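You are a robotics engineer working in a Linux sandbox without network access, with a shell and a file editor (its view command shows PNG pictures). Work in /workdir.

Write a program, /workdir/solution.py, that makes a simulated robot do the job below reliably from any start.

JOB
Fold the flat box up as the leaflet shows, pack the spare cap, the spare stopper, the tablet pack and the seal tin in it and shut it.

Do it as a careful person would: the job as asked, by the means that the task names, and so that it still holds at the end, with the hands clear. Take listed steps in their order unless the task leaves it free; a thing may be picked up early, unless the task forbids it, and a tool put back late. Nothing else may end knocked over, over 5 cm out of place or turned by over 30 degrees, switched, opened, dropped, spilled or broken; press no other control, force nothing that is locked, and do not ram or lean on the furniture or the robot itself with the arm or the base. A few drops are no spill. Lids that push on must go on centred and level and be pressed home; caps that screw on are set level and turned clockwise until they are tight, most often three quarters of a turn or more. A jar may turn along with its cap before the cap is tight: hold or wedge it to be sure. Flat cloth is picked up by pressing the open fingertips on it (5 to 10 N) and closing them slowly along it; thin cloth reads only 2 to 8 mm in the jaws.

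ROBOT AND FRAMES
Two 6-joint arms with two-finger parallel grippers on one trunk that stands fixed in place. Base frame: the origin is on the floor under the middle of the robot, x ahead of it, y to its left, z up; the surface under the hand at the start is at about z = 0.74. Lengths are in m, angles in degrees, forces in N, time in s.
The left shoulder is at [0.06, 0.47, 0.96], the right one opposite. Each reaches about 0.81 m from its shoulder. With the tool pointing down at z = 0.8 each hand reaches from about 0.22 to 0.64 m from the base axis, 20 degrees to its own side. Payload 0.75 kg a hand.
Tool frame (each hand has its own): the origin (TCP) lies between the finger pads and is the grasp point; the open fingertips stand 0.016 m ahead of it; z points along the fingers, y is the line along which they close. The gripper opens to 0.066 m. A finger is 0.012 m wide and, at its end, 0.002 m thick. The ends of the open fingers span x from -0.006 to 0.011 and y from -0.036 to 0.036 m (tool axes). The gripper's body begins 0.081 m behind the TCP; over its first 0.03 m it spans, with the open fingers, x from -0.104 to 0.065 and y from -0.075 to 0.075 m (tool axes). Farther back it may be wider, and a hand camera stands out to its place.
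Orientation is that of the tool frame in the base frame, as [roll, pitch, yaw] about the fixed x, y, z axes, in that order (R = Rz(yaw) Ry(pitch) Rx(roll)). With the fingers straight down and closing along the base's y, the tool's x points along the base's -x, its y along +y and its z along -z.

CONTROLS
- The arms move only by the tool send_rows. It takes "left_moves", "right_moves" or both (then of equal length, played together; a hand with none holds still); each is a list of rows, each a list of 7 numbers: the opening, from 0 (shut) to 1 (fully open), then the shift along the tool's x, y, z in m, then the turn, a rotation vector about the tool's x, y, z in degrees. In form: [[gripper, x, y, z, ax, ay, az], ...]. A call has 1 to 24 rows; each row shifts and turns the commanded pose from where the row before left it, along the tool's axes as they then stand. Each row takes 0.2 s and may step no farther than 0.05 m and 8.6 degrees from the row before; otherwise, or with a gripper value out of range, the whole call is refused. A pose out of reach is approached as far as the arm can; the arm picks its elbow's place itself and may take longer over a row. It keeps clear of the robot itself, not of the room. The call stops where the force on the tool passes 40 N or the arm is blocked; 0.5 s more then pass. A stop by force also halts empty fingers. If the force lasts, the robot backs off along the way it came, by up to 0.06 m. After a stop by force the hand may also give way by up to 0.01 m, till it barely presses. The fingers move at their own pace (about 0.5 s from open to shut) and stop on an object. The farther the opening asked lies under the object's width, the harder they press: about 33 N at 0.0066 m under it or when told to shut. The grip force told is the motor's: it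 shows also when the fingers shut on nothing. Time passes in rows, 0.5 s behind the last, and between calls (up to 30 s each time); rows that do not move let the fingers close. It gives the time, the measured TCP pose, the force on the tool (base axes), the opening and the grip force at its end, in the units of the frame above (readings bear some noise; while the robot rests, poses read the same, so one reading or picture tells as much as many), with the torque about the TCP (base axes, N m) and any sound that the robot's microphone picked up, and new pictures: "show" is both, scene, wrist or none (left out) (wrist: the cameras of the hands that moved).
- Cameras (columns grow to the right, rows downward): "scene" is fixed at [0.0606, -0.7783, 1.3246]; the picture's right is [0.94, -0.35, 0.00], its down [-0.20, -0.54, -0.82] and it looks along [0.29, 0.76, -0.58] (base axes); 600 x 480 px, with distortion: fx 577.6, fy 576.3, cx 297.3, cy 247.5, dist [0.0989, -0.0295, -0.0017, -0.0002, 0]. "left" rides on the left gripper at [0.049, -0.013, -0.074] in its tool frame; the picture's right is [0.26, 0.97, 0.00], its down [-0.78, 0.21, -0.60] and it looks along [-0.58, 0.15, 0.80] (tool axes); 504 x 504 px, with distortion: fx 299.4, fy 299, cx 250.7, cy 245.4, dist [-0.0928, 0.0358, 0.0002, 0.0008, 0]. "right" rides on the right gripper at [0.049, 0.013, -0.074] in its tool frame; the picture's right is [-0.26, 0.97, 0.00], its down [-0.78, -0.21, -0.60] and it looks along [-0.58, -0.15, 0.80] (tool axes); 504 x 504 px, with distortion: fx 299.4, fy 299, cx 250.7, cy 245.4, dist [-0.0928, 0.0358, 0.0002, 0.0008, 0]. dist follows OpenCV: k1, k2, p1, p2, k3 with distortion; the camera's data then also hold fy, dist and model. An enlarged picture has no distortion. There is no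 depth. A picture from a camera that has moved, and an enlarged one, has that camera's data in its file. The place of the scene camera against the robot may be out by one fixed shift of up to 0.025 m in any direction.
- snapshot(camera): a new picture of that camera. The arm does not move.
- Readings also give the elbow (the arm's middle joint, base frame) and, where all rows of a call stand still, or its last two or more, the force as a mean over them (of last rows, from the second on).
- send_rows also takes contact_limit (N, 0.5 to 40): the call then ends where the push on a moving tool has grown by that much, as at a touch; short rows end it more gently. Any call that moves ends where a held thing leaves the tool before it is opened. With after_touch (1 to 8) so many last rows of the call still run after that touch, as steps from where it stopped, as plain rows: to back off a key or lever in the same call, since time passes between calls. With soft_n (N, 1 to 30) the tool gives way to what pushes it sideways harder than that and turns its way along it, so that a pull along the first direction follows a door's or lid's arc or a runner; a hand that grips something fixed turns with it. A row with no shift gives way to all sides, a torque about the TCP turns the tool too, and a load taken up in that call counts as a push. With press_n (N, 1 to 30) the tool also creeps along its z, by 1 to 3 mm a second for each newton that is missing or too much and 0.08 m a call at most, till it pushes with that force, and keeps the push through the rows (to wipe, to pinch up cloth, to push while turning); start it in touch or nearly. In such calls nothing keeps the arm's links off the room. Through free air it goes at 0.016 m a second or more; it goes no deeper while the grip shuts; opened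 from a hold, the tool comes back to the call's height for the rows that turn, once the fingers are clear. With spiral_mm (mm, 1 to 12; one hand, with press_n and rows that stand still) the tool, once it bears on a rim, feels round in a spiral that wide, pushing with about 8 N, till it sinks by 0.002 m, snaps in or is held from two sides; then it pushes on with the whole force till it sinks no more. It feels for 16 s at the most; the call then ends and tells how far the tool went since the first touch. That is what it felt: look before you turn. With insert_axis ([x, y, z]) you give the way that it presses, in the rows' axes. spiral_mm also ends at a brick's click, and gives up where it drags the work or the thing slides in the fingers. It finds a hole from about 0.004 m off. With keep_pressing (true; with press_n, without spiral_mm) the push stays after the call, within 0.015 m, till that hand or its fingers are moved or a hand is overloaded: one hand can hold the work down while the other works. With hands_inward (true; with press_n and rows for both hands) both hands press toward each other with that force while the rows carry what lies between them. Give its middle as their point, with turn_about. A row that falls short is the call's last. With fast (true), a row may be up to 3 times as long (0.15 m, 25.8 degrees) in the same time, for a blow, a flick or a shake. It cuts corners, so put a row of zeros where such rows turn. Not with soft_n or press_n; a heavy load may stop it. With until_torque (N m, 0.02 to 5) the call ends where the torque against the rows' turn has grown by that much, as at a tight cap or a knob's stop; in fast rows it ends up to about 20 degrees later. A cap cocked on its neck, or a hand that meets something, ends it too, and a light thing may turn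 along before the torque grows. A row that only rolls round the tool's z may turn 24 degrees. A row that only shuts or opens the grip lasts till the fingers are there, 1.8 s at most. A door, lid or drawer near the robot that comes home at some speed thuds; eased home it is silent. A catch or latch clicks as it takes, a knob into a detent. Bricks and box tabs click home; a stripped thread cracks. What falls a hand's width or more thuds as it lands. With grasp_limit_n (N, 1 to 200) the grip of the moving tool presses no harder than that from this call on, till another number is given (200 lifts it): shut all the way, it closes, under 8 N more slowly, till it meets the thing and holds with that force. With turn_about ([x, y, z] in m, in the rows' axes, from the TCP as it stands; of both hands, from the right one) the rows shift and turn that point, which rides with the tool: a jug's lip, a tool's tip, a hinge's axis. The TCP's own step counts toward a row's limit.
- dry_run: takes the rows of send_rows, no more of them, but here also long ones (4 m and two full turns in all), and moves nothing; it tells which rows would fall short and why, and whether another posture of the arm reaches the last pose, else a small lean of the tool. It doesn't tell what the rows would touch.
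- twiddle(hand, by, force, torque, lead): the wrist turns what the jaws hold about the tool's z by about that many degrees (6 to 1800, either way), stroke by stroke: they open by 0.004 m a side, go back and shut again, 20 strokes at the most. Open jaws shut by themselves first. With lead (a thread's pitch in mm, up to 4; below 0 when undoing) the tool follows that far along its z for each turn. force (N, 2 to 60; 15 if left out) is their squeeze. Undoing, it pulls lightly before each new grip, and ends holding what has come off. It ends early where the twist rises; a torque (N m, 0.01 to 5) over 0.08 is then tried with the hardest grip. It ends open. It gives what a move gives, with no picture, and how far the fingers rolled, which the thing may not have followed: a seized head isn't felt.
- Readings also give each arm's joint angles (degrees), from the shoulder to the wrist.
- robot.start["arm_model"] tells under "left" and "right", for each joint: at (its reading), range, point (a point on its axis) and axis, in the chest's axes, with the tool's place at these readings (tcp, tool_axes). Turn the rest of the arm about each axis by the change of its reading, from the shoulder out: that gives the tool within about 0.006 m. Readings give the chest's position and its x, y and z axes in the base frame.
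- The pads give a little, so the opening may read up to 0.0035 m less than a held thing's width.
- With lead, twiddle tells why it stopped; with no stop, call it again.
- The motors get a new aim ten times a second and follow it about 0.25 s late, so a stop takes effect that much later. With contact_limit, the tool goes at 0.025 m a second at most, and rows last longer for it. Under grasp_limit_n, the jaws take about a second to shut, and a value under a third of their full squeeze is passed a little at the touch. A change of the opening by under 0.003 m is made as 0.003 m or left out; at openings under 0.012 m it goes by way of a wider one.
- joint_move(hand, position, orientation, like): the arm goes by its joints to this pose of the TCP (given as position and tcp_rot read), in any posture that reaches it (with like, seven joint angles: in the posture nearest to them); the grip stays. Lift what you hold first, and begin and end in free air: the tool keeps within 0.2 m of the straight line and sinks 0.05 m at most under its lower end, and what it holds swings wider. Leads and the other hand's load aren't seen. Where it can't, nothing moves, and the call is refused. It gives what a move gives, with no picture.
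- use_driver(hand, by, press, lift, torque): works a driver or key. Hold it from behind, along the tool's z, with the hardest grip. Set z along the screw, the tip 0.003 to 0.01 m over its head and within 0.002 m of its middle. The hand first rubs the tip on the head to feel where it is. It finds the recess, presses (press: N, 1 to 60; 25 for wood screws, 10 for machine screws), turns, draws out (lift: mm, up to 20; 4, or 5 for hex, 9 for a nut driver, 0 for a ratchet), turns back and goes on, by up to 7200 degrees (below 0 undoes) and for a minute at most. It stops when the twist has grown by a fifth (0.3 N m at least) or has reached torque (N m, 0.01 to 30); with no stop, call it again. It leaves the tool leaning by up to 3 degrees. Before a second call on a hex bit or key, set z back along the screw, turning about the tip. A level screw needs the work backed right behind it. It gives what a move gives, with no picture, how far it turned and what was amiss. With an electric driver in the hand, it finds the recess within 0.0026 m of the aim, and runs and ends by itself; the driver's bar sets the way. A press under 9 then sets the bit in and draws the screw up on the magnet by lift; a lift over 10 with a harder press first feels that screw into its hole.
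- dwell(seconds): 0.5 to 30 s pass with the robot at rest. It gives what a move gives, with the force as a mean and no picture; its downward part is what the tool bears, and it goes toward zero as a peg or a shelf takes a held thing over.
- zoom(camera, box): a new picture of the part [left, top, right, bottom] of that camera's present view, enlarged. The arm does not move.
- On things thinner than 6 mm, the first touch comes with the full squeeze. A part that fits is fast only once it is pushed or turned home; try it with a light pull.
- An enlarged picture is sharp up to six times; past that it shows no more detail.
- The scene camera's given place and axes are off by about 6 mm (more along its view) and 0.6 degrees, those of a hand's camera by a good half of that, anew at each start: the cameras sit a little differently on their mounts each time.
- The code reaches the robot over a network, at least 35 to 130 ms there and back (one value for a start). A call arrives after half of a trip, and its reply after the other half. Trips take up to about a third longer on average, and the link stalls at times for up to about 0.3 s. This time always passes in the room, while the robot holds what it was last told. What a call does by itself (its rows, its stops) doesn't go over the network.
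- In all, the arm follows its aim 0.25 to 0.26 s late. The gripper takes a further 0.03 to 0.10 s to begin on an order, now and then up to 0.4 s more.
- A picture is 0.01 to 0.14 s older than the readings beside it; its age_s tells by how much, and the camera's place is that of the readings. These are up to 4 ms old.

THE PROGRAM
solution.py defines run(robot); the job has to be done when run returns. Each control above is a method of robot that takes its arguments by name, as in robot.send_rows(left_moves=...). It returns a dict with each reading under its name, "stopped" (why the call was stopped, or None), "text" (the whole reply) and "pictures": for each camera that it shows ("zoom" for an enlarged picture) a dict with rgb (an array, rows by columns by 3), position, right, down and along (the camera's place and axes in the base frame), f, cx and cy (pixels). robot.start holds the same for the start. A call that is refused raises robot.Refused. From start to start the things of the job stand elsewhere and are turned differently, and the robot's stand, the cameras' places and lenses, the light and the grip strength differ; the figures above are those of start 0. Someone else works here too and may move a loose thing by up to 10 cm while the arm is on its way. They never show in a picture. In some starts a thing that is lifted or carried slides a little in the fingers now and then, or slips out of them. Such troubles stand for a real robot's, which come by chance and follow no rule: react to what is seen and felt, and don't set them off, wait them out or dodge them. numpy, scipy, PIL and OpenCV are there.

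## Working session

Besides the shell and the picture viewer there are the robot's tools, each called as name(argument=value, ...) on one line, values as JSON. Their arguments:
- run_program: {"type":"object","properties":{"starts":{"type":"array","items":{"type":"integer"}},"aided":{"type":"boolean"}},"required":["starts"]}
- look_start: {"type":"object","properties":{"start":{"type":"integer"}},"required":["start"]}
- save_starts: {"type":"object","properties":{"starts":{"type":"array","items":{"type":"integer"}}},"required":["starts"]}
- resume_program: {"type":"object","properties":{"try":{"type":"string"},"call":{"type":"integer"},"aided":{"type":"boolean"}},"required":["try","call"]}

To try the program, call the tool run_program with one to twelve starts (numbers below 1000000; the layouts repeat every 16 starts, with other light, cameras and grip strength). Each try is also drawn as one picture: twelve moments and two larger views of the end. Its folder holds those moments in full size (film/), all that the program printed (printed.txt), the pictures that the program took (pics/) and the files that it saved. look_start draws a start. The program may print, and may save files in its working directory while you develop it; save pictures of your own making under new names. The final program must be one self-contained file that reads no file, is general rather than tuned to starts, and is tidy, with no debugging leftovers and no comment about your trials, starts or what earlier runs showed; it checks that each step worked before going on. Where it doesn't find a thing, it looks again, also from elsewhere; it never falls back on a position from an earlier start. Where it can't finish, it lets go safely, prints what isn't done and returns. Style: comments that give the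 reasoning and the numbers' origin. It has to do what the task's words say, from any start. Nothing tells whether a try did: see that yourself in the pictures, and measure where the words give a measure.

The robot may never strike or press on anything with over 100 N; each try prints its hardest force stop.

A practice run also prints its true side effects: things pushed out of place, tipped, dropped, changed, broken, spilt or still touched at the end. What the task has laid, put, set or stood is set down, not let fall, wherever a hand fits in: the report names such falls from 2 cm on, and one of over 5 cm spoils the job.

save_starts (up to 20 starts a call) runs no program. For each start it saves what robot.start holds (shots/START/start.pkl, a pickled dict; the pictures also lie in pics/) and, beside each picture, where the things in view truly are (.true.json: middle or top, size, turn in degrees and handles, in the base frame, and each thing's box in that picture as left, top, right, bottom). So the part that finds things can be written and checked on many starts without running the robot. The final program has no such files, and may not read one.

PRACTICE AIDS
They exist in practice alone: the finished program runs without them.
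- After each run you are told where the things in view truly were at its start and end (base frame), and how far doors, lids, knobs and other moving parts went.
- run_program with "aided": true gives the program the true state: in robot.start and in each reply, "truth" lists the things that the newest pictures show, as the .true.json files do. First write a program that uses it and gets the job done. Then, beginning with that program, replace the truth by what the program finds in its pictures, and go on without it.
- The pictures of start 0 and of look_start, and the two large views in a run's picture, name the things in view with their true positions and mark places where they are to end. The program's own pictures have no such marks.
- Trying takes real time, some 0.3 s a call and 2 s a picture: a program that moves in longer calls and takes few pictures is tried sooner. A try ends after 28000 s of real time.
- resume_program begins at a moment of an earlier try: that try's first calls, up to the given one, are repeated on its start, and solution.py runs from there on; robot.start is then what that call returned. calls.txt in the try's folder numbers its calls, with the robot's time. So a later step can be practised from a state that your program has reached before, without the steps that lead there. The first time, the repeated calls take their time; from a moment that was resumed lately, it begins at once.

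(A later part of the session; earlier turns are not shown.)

run_program(starts=[128,130,131,132,133,134,135,136])

```text
start 128: the program ran to its end; ended at 1401 s after 576 calls; force stops 0; side effects: none; picture: runs/102_start128/film.png
truly, at the start (base frame, m): flat box middle [0.297, 0.01, 0.741], turned 176.0 degrees; spare cap middle [0.323, 0.334, 0.752], turned 43.0 degrees; flat box inside top [0.297, 0.009, 0.743], turned 176.0 degrees; spare stopper middle [0.47, 0.203, 0.753], turned -141.0 degrees; tablet pack middle [0.313, -0.411, 0.75], turned -31.0 degrees; seal tin middle [0.435, -0.381, 0.749], turned 35.0 degrees; flat box front wall middle [0.304, 0.106, 0.741], turned to -0.0 degrees (shut 90.0, open 0.0); flat box wall top middle [0.305, 0.131, 0.741], turned to -0.0 degrees (shut 90.0, open 0.0); flat box left front ear middle [0.416, 0.1, 0.741], turned to -0.0 degrees (shut 90.0, open 0.0); flat box inner wall middle [0.307, 0.155, 0.741], turned to 0.0 degrees (shut 90.0, open 0.0); flat box left lid wing middle [0.388, -0.185, 0.741], turned to 0.0 degrees (shut 90.0, open 0.0); flat box left side middle [0.41, 0.003, 0.741], turned to 0.0 degrees (shut 90.0, open 0.0); flat box lid middle [0.285, -0.176, 0.741], turned to 0.0 degrees (shut 90.0, open 0.0); flat box lid flap middle [0.279, -0.262, 0.741], turned to 0.0 degrees (shut 90.0, open 0.0); flat box left back ear middle [0.404, -0.092, 0.741], turned to 0.0 degrees (shut 90.0, open 0.0); flat box right front ear middle [0.191, 0.115, 0.741], turned to -0.0 degrees (shut 90.0, open 0.0)
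truly, at the end (base frame, m): flat box inside top [0.403, 0.051, 0.743], turned 179.0 degrees; flat box wall top middle [0.404, 0.124, 0.785], turned to 87.7 degrees (shut 90.0, open 0.0); flat box front wall middle [0.404, 0.127, 0.763], turned to 89.3 degrees (shut 90.0, open 0.0); flat box inner wall middle [0.404, 0.12, 0.764], turned to 91.4 degrees (shut 90.0, open 0.0); box leaflet middle [0.604, -0.182, 0.873], turned -90.0 degrees; flat box lid flap middle [0.404, 0.116, 0.761], turned to 84.1 degrees (shut 90.0, open 0.0); flat box lid middle [0.403, 0.046, 0.781], turned to 95.4 degrees (shut 90.0, open 0.0); flat box back wall middle [0.402, -0.022, 0.763], turned to 87.3 degrees (shut 90.0, open 0.0); flat box right lid wing middle [0.318, 0.049, 0.765], turned to 98.5 degrees (shut 90.0, open 0.0); flat box right side middle [0.311, 0.054, 0.763], turned to 89.7 degrees (shut 90.0, open 0.0); flat box left side middle [0.495, 0.052, 0.763], turned to 89.7 degrees (shut 90.0, open 0.0)
truly, parts that move: flat box front wall turns from 90 (shut) to 0 (open) degrees: -0 at the start, -0.1 to 90.7 on the way, 89.3 at the end; flat box wall top turns from 90 (shut) to 0 (open) degrees: -0 at the start, -0 to 89.4 on the way, 87.7 at the end; flat box left front ear turns from 90 (shut) to 0 (open) degrees: -0 at the start, -1.3 to 147.4 on the way, 89.5 at the end; flat box inner wall turns from 90 (shut) to 0 (open) degrees: 0 at the start, 0 to 110.5 on the way, 91.4 at the end; flat box left lid wing turns from 90 (shut) to 0 (open) degrees: 0 at the start, 0 to 172 on the way, 100 at the end; flat box left side turns from 90 (shut) to 0 (open) degrees: 0 at the start, 0 to 134.9 on the way, 89.7 at the end; flat box lid turns from 90 (shut) to 0 (open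) degrees: 0 at the start, -0.2 to 95.4 on the way, 95.4 at the end; flat box lid flap turns from 90 (shut) to 0 (open) degrees: 0 at the start, 0 to 107.2 on the way, 84.1 at the end
The box is folded, packed and shut.

start 130: the program ran to its end; ended at 1515 s after 632 calls; force stops 0; side effects: none; picture: runs/102_start130/film.png
truly, at the start (base frame, m): flat box middle [0.455, 0.042, 0.741], turned -169.0 degrees; spare cap middle [0.489, 0.28, 0.752], turned -178.0 degrees; flat box inside top [0.455, 0.04, 0.743], turned -169.0 degrees; spare stopper middle [0.581, 0.38, 0.753], turned -18.0 degrees; tablet pack middle [0.332, -0.269, 0.75], turned 61.0 degrees; seal tin middle [0.508, -0.318, 0.749], turned -157.0 degrees; flat box right back ear middle [0.363, -0.074, 0.741], turned to 0.0 degrees (shut 90.0, open 0.0); flat box right lid wing middle [0.391, -0.164, 0.741], turned to 0.0 degrees (shut 90.0, open 0.0); flat box right front ear middle [0.324, 0.116, 0.741], turned to -0.0 degrees (shut 90.0, open 0.0); flat box right side middle [0.344, 0.02, 0.741], turned to 0.0 degrees (shut 90.0, open 0.0); flat box lid middle [0.491, -0.141, 0.741], turned to 0.0 degrees (shut 90.0, open 0.0); flat box back wall middle [0.473, -0.052, 0.741], turned to -0.0 degrees (shut 90.0, open 0.0); flat box front wall middle [0.436, 0.136, 0.741], turned to -0.0 degrees (shut 90.0, open 0.0); flat box wall top middle [0.431, 0.16, 0.741], turned to -0.0 degrees (shut 90.0, open 0.0); flat box inner wall middle [0.426, 0.184, 0.741], turned to 0.0 degrees (shut 90.0, open 0.0); flat box lid flap middle [0.508, -0.225, 0.741], turned to 0.0 degrees (shut 90.0, open 0.0)
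truly, at the end (base frame, m): flat box middle [0.393, 0.048, 0.741], turned -179.0 degrees; flat box inside top [0.393, 0.046, 0.743], turned -179.0 degrees; flat box wall top middle [0.391, 0.119, 0.785], turned to 90.0 degrees (shut 90.0, open 0.0); flat box front wall middle [0.391, 0.122, 0.763], turned to 89.3 degrees (shut 90.0, open 0.0); flat box inner wall middle [0.391, 0.115, 0.763], turned to 89.1 degrees (shut 90.0, open 0.0); flat box lid flap middle [0.391, 0.11, 0.761], turned to 84.1 degrees (shut 90.0, open 0.0); flat box lid middle [0.393, 0.041, 0.781], turned to 95.4 degrees (shut 90.0, open 0.0); flat box back wall middle [0.395, -0.027, 0.763], turned to 87.3 degrees (shut 90.0, open 0.0); flat box right side middle [0.301, 0.045, 0.763], turned to 89.6 degrees (shut 90.0, open 0.0); flat box left lid wing middle [0.477, 0.045, 0.765], turned to 99.7 degrees (shut 90.0, open 0.0); flat box left side middle [0.484, 0.05, 0.763], turned to 89.6 degrees (shut 90.0, open 0.0)
truly, parts that move: flat box right back ear turns from 90 (shut) to 0 (open) degrees: 0 at the start, -0.7 to 155.3 on the way, 89.4 at the end; flat box right lid wing turns from 90 (shut) to 0 (open) degrees: 0 at the start, 0 to 170.4 on the way, 98.4 at the end; flat box right front ear turns from 90 (shut) to 0 (open) degrees: -0 at the start, -0.7 to 150 on the way, 89.5 at the end; flat box right side turns from 90 (shut) to 0 (open) degrees: 0 at the start, 0 to 134.5 on the way, 89.6 at the end; flat box lid turns from 90 (shut) to 0 (open) degrees: 0 at the start, -0.2 to 95.4 on the way, 95.4 at the end; flat box back wall turns from 90 (shut) to 0 (open) degrees: -0 at the start, -0.5 to 90.6 on the way, 87.3 at the end; flat box front wall turns from 90 (shut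) to 0 (open) degrees: -0 at the start, -0.1 to 90.7 on the way, 89.3 at the end; flat box wall top turns from 90 (shut) to 0 (open) degrees: -0 at the start, -0 to 91.8 on the way, 90 at the end
The box is folded, packed and shut.

start 131: the program ran to its end; ended at 1557 s after 640 calls; force stops 0; side effects: none; picture: runs/102_start131/film.png
truly, at the start (base frame, m): flat box middle [0.422, -0.093, 0.741], turned 165.0 degrees; spare cap middle [0.324, 0.174, 0.752], turned -91.0 degrees; flat box inside top [0.421, -0.095, 0.743], turned 165.0 degrees; spare stopper middle [0.487, 0.232, 0.753], turned -48.0 degrees; tablet pack middle [0.417, -0.468, 0.75], turned -54.0 degrees; seal tin middle [0.646, -0.362, 0.749], turned -36.0 degrees; flat box right front ear middle [0.337, 0.03, 0.741], turned to -0.0 degrees (shut 90.0, open 0.0); flat box lid middle [0.374, -0.274, 0.741], turned to -0.0 degrees (shut 90.0, open 0.0); flat box inner wall middle [0.459, 0.047, 0.741], turned to 0.0 degrees (shut 90.0, open 0.0); flat box wall top middle [0.453, 0.023, 0.741], turned to -0.0 degrees (shut 90.0, open 0.0); flat box lid flap middle [0.352, -0.357, 0.741], turned to 0.0 degrees (shut 90.0, open 0.0); flat box front wall middle [0.446, -0.001, 0.741], turned to -0.0 degrees (shut 90.0, open 0.0); flat box left lid wing middle [0.473, -0.303, 0.741], turned to 0.0 degrees (shut 90.0, open 0.0); flat box right side middle [0.312, -0.065, 0.741], turned to 0.0 degrees (shut 90.0, open 0.0); flat box back wall middle [0.397, -0.186, 0.741], turned to -0.0 degrees (shut 90.0, open 0.0); flat box right lid wing middle [0.274, -0.25, 0.741], turned to 0.0 degrees (shut 90.0, open 0.0)
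truly, at the end (base frame, m): flat box inside top [0.416, 0.048, 0.743], turned -179.0 degrees; flat box wall top middle [0.416, 0.121, 0.785], turned to 87.5 degrees (shut 90.0, open 0.0); flat box front wall middle [0.415, 0.124, 0.763], turned to 89.3 degrees (shut 90.0, open 0.0); flat box inner wall middle [0.416, 0.117, 0.764], turned to 91.5 degrees (shut 90.0, open 0.0); flat box lid flap middle [0.416, 0.112, 0.761], turned to 84.1 degrees (shut 90.0, open 0.0); flat box lid middle [0.417, 0.043, 0.781], turned to 95.4 degrees (shut 90.0, open 0.0); flat box back wall middle [0.417, -0.025, 0.763], turned to 87.3 degrees (shut 90.0, open 0.0); flat box right side middle [0.325, 0.049, 0.763], turned to 89.7 degrees (shut 90.0, open 0.0); flat box left side middle [0.508, 0.051, 0.763], turned to 89.7 degrees (shut 90.0, open 0.0)
truly, parts that move: flat box right front ear turns from 90 (shut) to 0 (open) degrees: -0 at the start, -0.1 to 152.8 on the way, 89.5 at the end; flat box lid turns from 90 (shut) to 0 (open) degrees: -0 at the start, -0.3 to 95.4 on the way, 95.4 at the end; flat box inner wall turns from 90 (shut) to 0 (open) degrees: 0 at the start, 0 to 110.5 on the way, 91.5 at the end; flat box wall top turns from 90 (shut) to 0 (open) degrees: -0 at the start, -0.2 to 89.3 on the way, 87.5 at the end; flat box lid flap turns from 90 (shut) to 0 (open) degrees: 0 at the start, 0 to 106.2 on the way, 84.1 at the end; flat box front wall turns from 90 (shut) to 0 (open) degrees: -0 at the start, -0.1 to 90.7 on the way, 89.3 at the end; flat box left lid wing turns from 90 (shut) to 0 (open) degrees: 0 at the start, 0 to 172 on the way, 100 at the end; flat box right side turns from 90 (shut) to 0 (open) degrees: 0 at the start, 0 to 133.8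 on the way, 89.7 at the end
The box is folded, packed and shut.

start 132: the program ran to its end; ended at 1451 s after 615 calls; force stops 0; side effects: none; picture: runs/102_start132/film.png
truly, at the start (base frame, m): flat box middle [0.441, 0.005, 0.741], turned -173.0 degrees; spare cap middle [0.39, 0.353, 0.752], turned 129.0 degrees; flat box inside top [0.442, 0.003, 0.743], turned -173.0 degrees; spare stopper middle [0.501, 0.221, 0.753], turned 144.0 degrees; tablet pack middle [0.339, -0.312, 0.75], turned -94.0 degrees; seal tin middle [0.435, -0.375, 0.749], turned -31.0 degrees; flat box right back ear middle [0.341, -0.103, 0.741], turned to 0.0 degrees (shut 90.0, open 0.0); flat box right front ear middle [0.317, 0.088, 0.741], turned to -0.0 degrees (shut 90.0, open 0.0); flat box right lid wing middle [0.363, -0.195, 0.741], turned to 0.0 degrees (shut 90.0, open 0.0); flat box right side middle [0.329, -0.009, 0.741], turned to 0.0 degrees (shut 90.0, open 0.0); flat box back wall middle [0.453, -0.09, 0.741], turned to -0.0 degrees (shut 90.0, open 0.0); flat box lid middle [0.465, -0.18, 0.741], turned to 0.0 degrees (shut 90.0, open 0.0); flat box front wall middle [0.429, 0.1, 0.741], turned to -0.0 degrees (shut 90.0, open 0.0); flat box wall top middle [0.426, 0.125, 0.741], turned to -0.0 degrees (shut 90.0, open 0.0); flat box inner wall middle [0.423, 0.149, 0.741], turned to 0.0 degrees (shut 90.0, open 0.0); flat box lid flap middle [0.476, -0.265, 0.741], turned to 0.0 degrees (shut 90.0, open 0.0)
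truly, at the end (base frame, m): flat box inside top [0.397, 0.047, 0.743], turned -177.0 degrees; flat box wall top middle [0.394, 0.12, 0.785], turned to 87.2 degrees (shut 90.0, open 0.0); flat box front wall middle [0.394, 0.123, 0.763], turned to 89.3 degrees (shut 90.0, open 0.0); flat box inner wall middle [0.394, 0.116, 0.764], turned to 91.9 degrees (shut 90.0, open 0.0); flat box lid flap middle [0.394, 0.112, 0.761], turned to 84.1 degrees (shut 90.0, open 0.0); flat box lid middle [0.397, 0.042, 0.781], turned to 95.4 degrees (shut 90.0, open 0.0); flat box back wall middle [0.4, -0.026, 0.763], turned to 87.3 degrees (shut 90.0, open 0.0); flat box right lid wing middle [0.312, 0.04, 0.765], turned to 96.4 degrees (shut 90.0, open 0.0); flat box right side middle [0.305, 0.045, 0.763], turned to 89.6 degrees (shut 90.0, open 0.0); flat box left side middle [0.488, 0.053, 0.763], turned to 89.6 degrees (shut 90.0, open 0.0)
truly, parts that move: flat box right back ear turns from 90 (shut) to 0 (open) degrees: 0 at the start, 0 to 155.4 on the way, 89.5 at the end; flat box right front ear turns from 90 (shut) to 0 (open) degrees: -0 at the start, -0.2 to 151.6 on the way, 89.5 at the end; flat box right lid wing turns from 90 (shut) to 0 (open) degrees: 0 at the start, 0 to 167.2 on the way, 96.4 at the end; flat box right side turns from 90 (shut) to 0 (open) degrees: 0 at the start, 0 to 133.4 on the way, 89.6 at the end; flat box back wall turns from 90 (shut) to 0 (open) degrees: -0 at the start, -0.1 to 90.6 on the way, 87.3 at the end; flat box lid turns from 90 (shut) to 0 (open) degrees: 0 at the start, -0.3 to 95.4 on the way, 95.4 at the end; flat box front wall turns from 90 (shut) to 0 (open) degrees: -0 at the start, -0.1 to 90.7 on the way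, 89.3 at the end; flat box wall top turns from 90 (shut) to 0 (open) degrees: -0 at the start, -0 to 89.2 on the way, 87.2 at the end
The box is folded, packed and shut.

start 133: the program ran to its end; ended at 1504 s after 619 calls; force stops 0; side effects: none; picture: runs/102_start133/film.png
truly, at the start (base frame, m): flat box middle [0.476, 0.079, 0.741], turned 177.0 degrees; spare cap middle [0.576, 0.312, 0.752], turned -142.0 degrees; flat box inside top [0.476, 0.078, 0.743], turned 177.0 degrees; spare stopper middle [0.334, 0.334, 0.753], turned -81.0 degrees; tablet pack middle [0.359, -0.299, 0.75], turned -102.0 degrees; seal tin middle [0.286, -0.188, 0.749], turned 53.0 degrees; flat box right lid wing middle [0.365, -0.105, 0.741], turned to 0.0 degrees (shut 90.0, open 0.0); flat box right back ear middle [0.359, -0.01, 0.741], turned to 0.0 degrees (shut 90.0, open 0.0); flat box right front ear middle [0.368, 0.182, 0.741], turned to -0.0 degrees (shut 90.0, open 0.0); flat box lid middle [0.468, -0.107, 0.741], turned to 0.0 degrees (shut 90.0, open 0.0); flat box wall top middle [0.482, 0.2, 0.741], turned to -0.0 degrees (shut 90.0, open 0.0); flat box front wall middle [0.481, 0.175, 0.741], turned to -0.0 degrees (shut 90.0, open 0.0); flat box inner wall middle [0.483, 0.224, 0.741], turned to 0.0 degrees (shut 90.0, open 0.0); flat box lid flap middle [0.464, -0.193, 0.741], turned to 0.0 degrees (shut 90.0, open 0.0); flat box right side middle [0.363, 0.085, 0.741], turned to 0.0 degrees (shut 90.0, open 0.0); flat box back wall middle [0.472, -0.016, 0.741], turned to -0.0 degrees (shut 90.0, open 0.0)
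truly, at the end (base frame, m): flat box inside top [0.406, 0.052, 0.743], turned 180.0 degrees; flat box wall top middle [0.407, 0.125, 0.785], turned to 86.9 degrees (shut 90.0, open 0.0); flat box front wall middle [0.407, 0.128, 0.763], turned to 89.3 degrees (shut 90.0, open 0.0); flat box inner wall middle [0.406, 0.121, 0.764], turned to 92.1 degrees (shut 90.0, open 0.0); flat box lid flap middle [0.406, 0.116, 0.761], turned to 84.1 degrees (shut 90.0, open 0.0); flat box lid middle [0.406, 0.047, 0.781], turned to 95.4 degrees (shut 90.0, open 0.0); flat box back wall middle [0.405, -0.022, 0.763], turned to 87.3 degrees (shut 90.0, open 0.0); flat box right lid wing middle [0.321, 0.049, 0.765], turned to 98.1 degrees (shut 90.0, open 0.0); flat box right side middle [0.314, 0.054, 0.763], turned to 89.6 degrees (shut 90.0, open 0.0); flat box left side middle [0.498, 0.053, 0.763], turned to 89.6 degrees (shut 90.0, open 0.0); box leaflet middle [0.774, 0.23, 0.873], turned -100.0 degrees
truly, parts that move: flat box right lid wing turns from 90 (shut) to 0 (open) degrees: 0 at the start, 0 to 169.8 on the way, 98.1 at the end; flat box right back ear turns from 90 (shut) to 0 (open) degrees: 0 at the start, -0.8 to 153.6 on the way, 89.5 at the end; flat box right front ear turns from 90 (shut) to 0 (open) degrees: -0 at the start, -0.8 to 154.7 on the way, 89.5 at the end; flat box lid turns from 90 (shut) to 0 (open) degrees: 0 at the start, -0.3 to 95.4 on the way, 95.4 at the end; flat box wall top turns from 90 (shut) to 0 (open) degrees: -0 at the start, -0 to 88.9 on the way, 86.9 at the end; flat box front wall turns from 90 (shut) to 0 (open) degrees: -0 at the start, -0.1 to 90.7 on the way, 89.3 at the end; flat box inner wall turns from 90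 (shut) to 0 (open) degrees: 0 at the start, 0 to 110.5 on the way, 92.1 at the end; flat box lid flap turns from 90 (shut) to 0 (open) degrees: 0 at the start, 0 to 106.2 on the way, 84.1 at the end
The box is folded, packed and shut.

start 134: the program ran to its end; ended at 1456 s after 611 calls; force stops 0; side effects: none; picture: runs/102_start134/film.png
truly, at the start (base frame, m): flat box middle [0.438, 0.118, 0.741], turned -170.0 degrees; spare cap middle [0.323, 0.348, 0.752], turned -53.0 degrees; flat box inside top [0.439, 0.117, 0.743], turned -170.0 degrees; spare stopper middle [0.619, 0.274, 0.753], turned 70.0 degrees; tablet pack middle [0.324, -0.269, 0.75], turned 22.0 degrees; seal tin middle [0.45, -0.348, 0.749], turned -159.0 degrees; flat box right lid wing middle [0.368, -0.085, 0.741], turned to 0.0 degrees (shut 90.0, open 0.0); flat box right front ear middle [0.311, 0.196, 0.741], turned to -0.0 degrees (shut 90.0, open 0.0); flat box right back ear middle [0.343, 0.006, 0.741], turned to 0.0 degrees (shut 90.0, open 0.0); flat box lid flap middle [0.484, -0.15, 0.741], turned to 0.0 degrees (shut 90.0, open 0.0); flat box lid middle [0.469, -0.065, 0.741], turned to 0.0 degrees (shut 90.0, open 0.0); flat box right side middle [0.327, 0.099, 0.741], turned to 0.0 degrees (shut 90.0, open 0.0); flat box front wall middle [0.422, 0.213, 0.741], turned to -0.0 degrees (shut 90.0, open 0.0); flat box wall top middle [0.418, 0.237, 0.741], turned to -0.0 degrees (shut 90.0, open 0.0); flat box inner wall middle [0.414, 0.261, 0.741], turned to 0.0 degrees (shut 90.0, open 0.0); flat box back wall middle [0.454, 0.024, 0.741], turned to -0.0 degrees (shut 90.0, open 0.0)
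truly, at the end (base frame, m): flat box middle [0.407, 0.051, 0.741], turned -177.0 degrees; flat box inside top [0.407, 0.049, 0.743], turned -177.0 degrees; flat box wall top middle [0.404, 0.122, 0.785], turned to 87.4 degrees (shut 90.0, open 0.0); flat box front wall middle [0.403, 0.125, 0.763], turned to 89.3 degrees (shut 90.0, open 0.0); flat box inner wall middle [0.404, 0.118, 0.764], turned to 91.6 degrees (shut 90.0, open 0.0); flat box lid flap middle [0.404, 0.114, 0.761], turned to 84.1 degrees (shut 90.0, open 0.0); flat box lid middle [0.407, 0.044, 0.781], turned to 95.4 degrees (shut 90.0, open 0.0); flat box back wall middle [0.41, -0.024, 0.763], turned to 87.3 degrees (shut 90.0, open 0.0); flat box right side middle [0.315, 0.047, 0.763], turned to 89.6 degrees (shut 90.0, open 0.0); flat box left side middle [0.498, 0.055, 0.763], turned to 89.6 degrees (shut 90.0, open 0.0); box leaflet middle [0.761, -0.057, 0.873], turned -103.0 degrees
truly, parts that move: flat box right lid wing turns from 90 (shut) to 0 (open) degrees: 0 at the start, 0 to 170.7 on the way, 99 at the end; flat box right front ear turns from 90 (shut) to 0 (open) degrees: -0 at the start, -1.5 to 150.1 on the way, 89.5 at the end; flat box right back ear turns from 90 (shut) to 0 (open) degrees: 0 at the start, -1.5 to 157.6 on the way, 89.5 at the end; flat box lid flap turns from 90 (shut) to 0 (open) degrees: 0 at the start, 0 to 106.9 on the way, 84.1 at the end; flat box lid turns from 90 (shut) to 0 (open) degrees: 0 at the start, -0.3 to 95.4 on the way, 95.4 at the end; flat box right side turns from 90 (shut) to 0 (open) degrees: 0 at the start, 0 to 135 on the way, 89.6 at the end; flat box front wall turns from 90 (shut) to 0 (open) degrees: -0 at the start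, -0.1 to 90.7 on the way, 89.3 at the end; flat box wall top turns from 90 (shut) to 0 (open) degrees: -0 at the start, -0 to 89.4 on the way, 87.4 at the end
The box is folded, packed and shut.

start 135: the program ran to its end; ended at 1472 s after 614 calls; force stops 1, the hardest at 40 N; side effects: none; picture: runs/102_start135/film.png
truly, at the start (base frame, m): flat box middle [0.262, 0.054, 0.741], turned -142.0 degrees; spare cap middle [0.294, 0.502, 0.752], turned -33.0 degrees; flat box inside top [0.263, 0.053, 0.743], turned -142.0 degrees; spare stopper middle [0.512, 0.422, 0.753], turned -165.0 degrees; tablet pack middle [0.311, -0.273, 0.75], turned 162.0 degrees; seal tin middle [0.468, -0.296, 0.749], turned -6.0 degrees; flat box lid middle [0.377, -0.093, 0.741], turned to 0.0 degrees (shut 90.0, open 0.0); flat box back wall middle [0.321, -0.021, 0.741], turned to -0.0 degrees (shut 90.0, open 0.0); flat box left lid wing middle [0.46, -0.031, 0.741], turned to 0.0 degrees (shut 90.0, open 0.0); flat box right lid wing middle [0.297, -0.159, 0.741], turned to 0.0 degrees (shut 90.0, open 0.0); flat box left back ear middle [0.409, 0.049, 0.741], turned to 0.0 degrees (shut 90.0, open 0.0); flat box lid flap middle [0.43, -0.16, 0.741], turned to 0.0 degrees (shut 90.0, open 0.0); flat box left side middle [0.35, 0.124, 0.741], turned to 0.0 degrees (shut 90.0, open 0.0); flat box right side middle [0.173, -0.016, 0.741], turned to 0.0 degrees (shut 90.0, open 0.0); flat box front wall middle [0.202, 0.129, 0.741], turned to -0.0 degrees (shut 90.0, open 0.0); flat box left front ear middle [0.29, 0.201, 0.741], turned to -0.0 degrees (shut 90.0, open 0.0)
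truly, at the end (base frame, m): flat box inside top [0.41, 0.071, 0.743], turned -172.0 degrees; flat box wall top middle [0.4, 0.143, 0.785], turned to 86.4 degrees (shut 90.0, open 0.0); flat box front wall middle [0.399, 0.146, 0.763], turned to 89.3 degrees (shut 90.0, open 0.0); flat box inner wall middle [0.4, 0.139, 0.764], turned to 92.6 degrees (shut 90.0, open 0.0); flat box lid flap middle [0.401, 0.135, 0.761], turned to 84.1 degrees (shut 90.0, open 0.0); flat box lid middle [0.411, 0.066, 0.781], turned to 95.4 degrees (shut 90.0, open 0.0); flat box back wall middle [0.42, -0.002, 0.763], turned to 87.3 degrees (shut 90.0, open 0.0); flat box left side middle [0.5, 0.085, 0.763], turned to 89.6 degrees (shut 90.0, open 0.0); flat box right lid wing middle [0.326, 0.056, 0.765], turned to 96.5 degrees (shut 90.0, open 0.0); flat box right side middle [0.319, 0.06, 0.763], turned to 89.6 degrees (shut 90.0, open 0.0); box leaflet middle [0.683, 0.107, 0.873], turned -74.0 degrees
truly, parts that move: flat box lid turns from 90 (shut) to 0 (open) degrees: 0 at the start, -0.2 to 95.4 on the way, 95.4 at the end; flat box back wall turns from 90 (shut) to 0 (open) degrees: -0 at the start, -0.2 to 90.6 on the way, 87.3 at the end; flat box left lid wing turns from 90 (shut) to 0 (open) degrees: 0 at the start, 0 to 172 on the way, 100 at the end; flat box right lid wing turns from 90 (shut) to 0 (open) degrees: 0 at the start, 0 to 166.7 on the way, 96.5 at the end; flat box left back ear turns from 90 (shut) to 0 (open) degrees: 0 at the start, 0 to 151.8 on the way, 89.5 at the end; flat box lid flap turns from 90 (shut) to 0 (open) degrees: 0 at the start, 0 to 108.6 on the way, 84.1 at the end; flat box left side turns from 90 (shut) to 0 (open) degrees: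 0 at the start, 0 to 133.2 on the way, 89.6 at the end; flat box right side turns from 90 (shut) to 0 (open) degrees: 0 at the start, 0 to 135.2 on the way, 89.6 at the end
The box is folded, packed and shut.

start 136: the program ran to its end; ended at 1468 s after 629 calls; force stops 0; side effects: none; picture: runs/102_start136/film.png
truly, at the start (base frame, m): flat box middle [0.428, 0.036, 0.741], turned 162.0 degrees; spare cap middle [0.396, 0.285, 0.752], turned 46.0 degrees; flat box inside top [0.428, 0.035, 0.743], turned 162.0 degrees; spare stopper middle [0.605, 0.239, 0.753], turned -156.0 degrees; tablet pack middle [0.49, -0.366, 0.75], turned 28.0 degrees; seal tin middle [0.586, -0.264, 0.749], turned -66.0 degrees; flat box lid middle [0.37, -0.141, 0.741], turned to 0.0 degrees (shut 90.0, open 0.0); flat box right lid wing middle [0.271, -0.111, 0.741], turned to 0.0 degrees (shut 90.0, open 0.0); flat box lid flap middle [0.343, -0.222, 0.741], turned to 0.0 degrees (shut 90.0, open 0.0); flat box back wall middle [0.398, -0.055, 0.741], turned to -0.0 degrees (shut 90.0, open 0.0); flat box right back ear middle [0.291, -0.019, 0.741], turned to 0.0 degrees (shut 90.0, open 0.0); flat box left lid wing middle [0.467, -0.176, 0.741], turned to 0.0 degrees (shut 90.0, open 0.0); flat box right front ear middle [0.352, 0.165, 0.741], turned to -0.0 degrees (shut 90.0, open 0.0); flat box left back ear middle [0.506, -0.09, 0.741], turned to 0.0 degrees (shut 90.0, open 0.0); flat box right side middle [0.321, 0.072, 0.741], turned to 0.0 degrees (shut 90.0, open 0.0); flat box front wall middle [0.458, 0.127, 0.741], turned to -0.0 degrees (shut 90.0, open 0.0)
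truly, at the end (base frame, m): flat box middle [0.401, 0.044, 0.741], turned 179.0 degrees; flat box inside top [0.401, 0.042, 0.743], turned 179.0 degrees; flat box wall top middle [0.403, 0.115, 0.785], turned to 85.9 degrees (shut 90.0, open 0.0); flat box front wall middle [0.403, 0.118, 0.763], turned to 89.3 degrees (shut 90.0, open 0.0); flat box inner wall middle [0.403, 0.111, 0.764], turned to 93.2 degrees (shut 90.0, open 0.0); flat box lid flap middle [0.403, 0.106, 0.761], turned to 84.1 degrees (shut 90.0, open 0.0); flat box lid middle [0.401, 0.037, 0.781], turned to 95.4 degrees (shut 90.0, open 0.0); flat box back wall middle [0.4, -0.031, 0.763], turned to 87.3 degrees (shut 90.0, open 0.0); flat box right lid wing middle [0.317, 0.04, 0.765], turned to 98.4 degrees (shut 90.0, open 0.0); flat box right side middle [0.31, 0.046, 0.763], turned to 89.6 degrees (shut 90.0, open 0.0); flat box left side middle [0.493, 0.042, 0.763], turned to 89.6 degrees (shut 90.0, open 0.0)
truly, parts that move: flat box lid turns from 90 (shut) to 0 (open) degrees: 0 at the start, -0.2 to 95.4 on the way, 95.4 at the end; flat box right lid wing turns from 90 (shut) to 0 (open) degrees: 0 at the start, 0 to 170.1 on the way, 98.4 at the end; flat box lid flap turns from 90 (shut) to 0 (open) degrees: 0 at the start, 0 to 106.4 on the way, 84.1 at the end; flat box back wall turns from 90 (shut) to 0 (open) degrees: -0 at the start, -0.1 to 90.6 on the way, 87.3 at the end; flat box right back ear turns from 90 (shut) to 0 (open) degrees: 0 at the start, 0 to 154.1 on the way, 89.5 at the end; flat box left lid wing turns from 90 (shut) to 0 (open) degrees: 0 at the start, 0 to 172 on the way, 99.8 at the end; flat box right front ear turns from 90 (shut) to 0 (open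) degrees: -0 at the start, -0.1 to 151.7 on the way, 89.5 at the end; flat box left back ear turns from 90 (shut) to 0 (open) degrees: 0 at the start, -0.7 to 150.8 on the way, 89.5 at the end
The box is folded, packed and shut.
```

```bash
cd /workdir; python3 dev/inside.py 102
```

```text
(no output)
```

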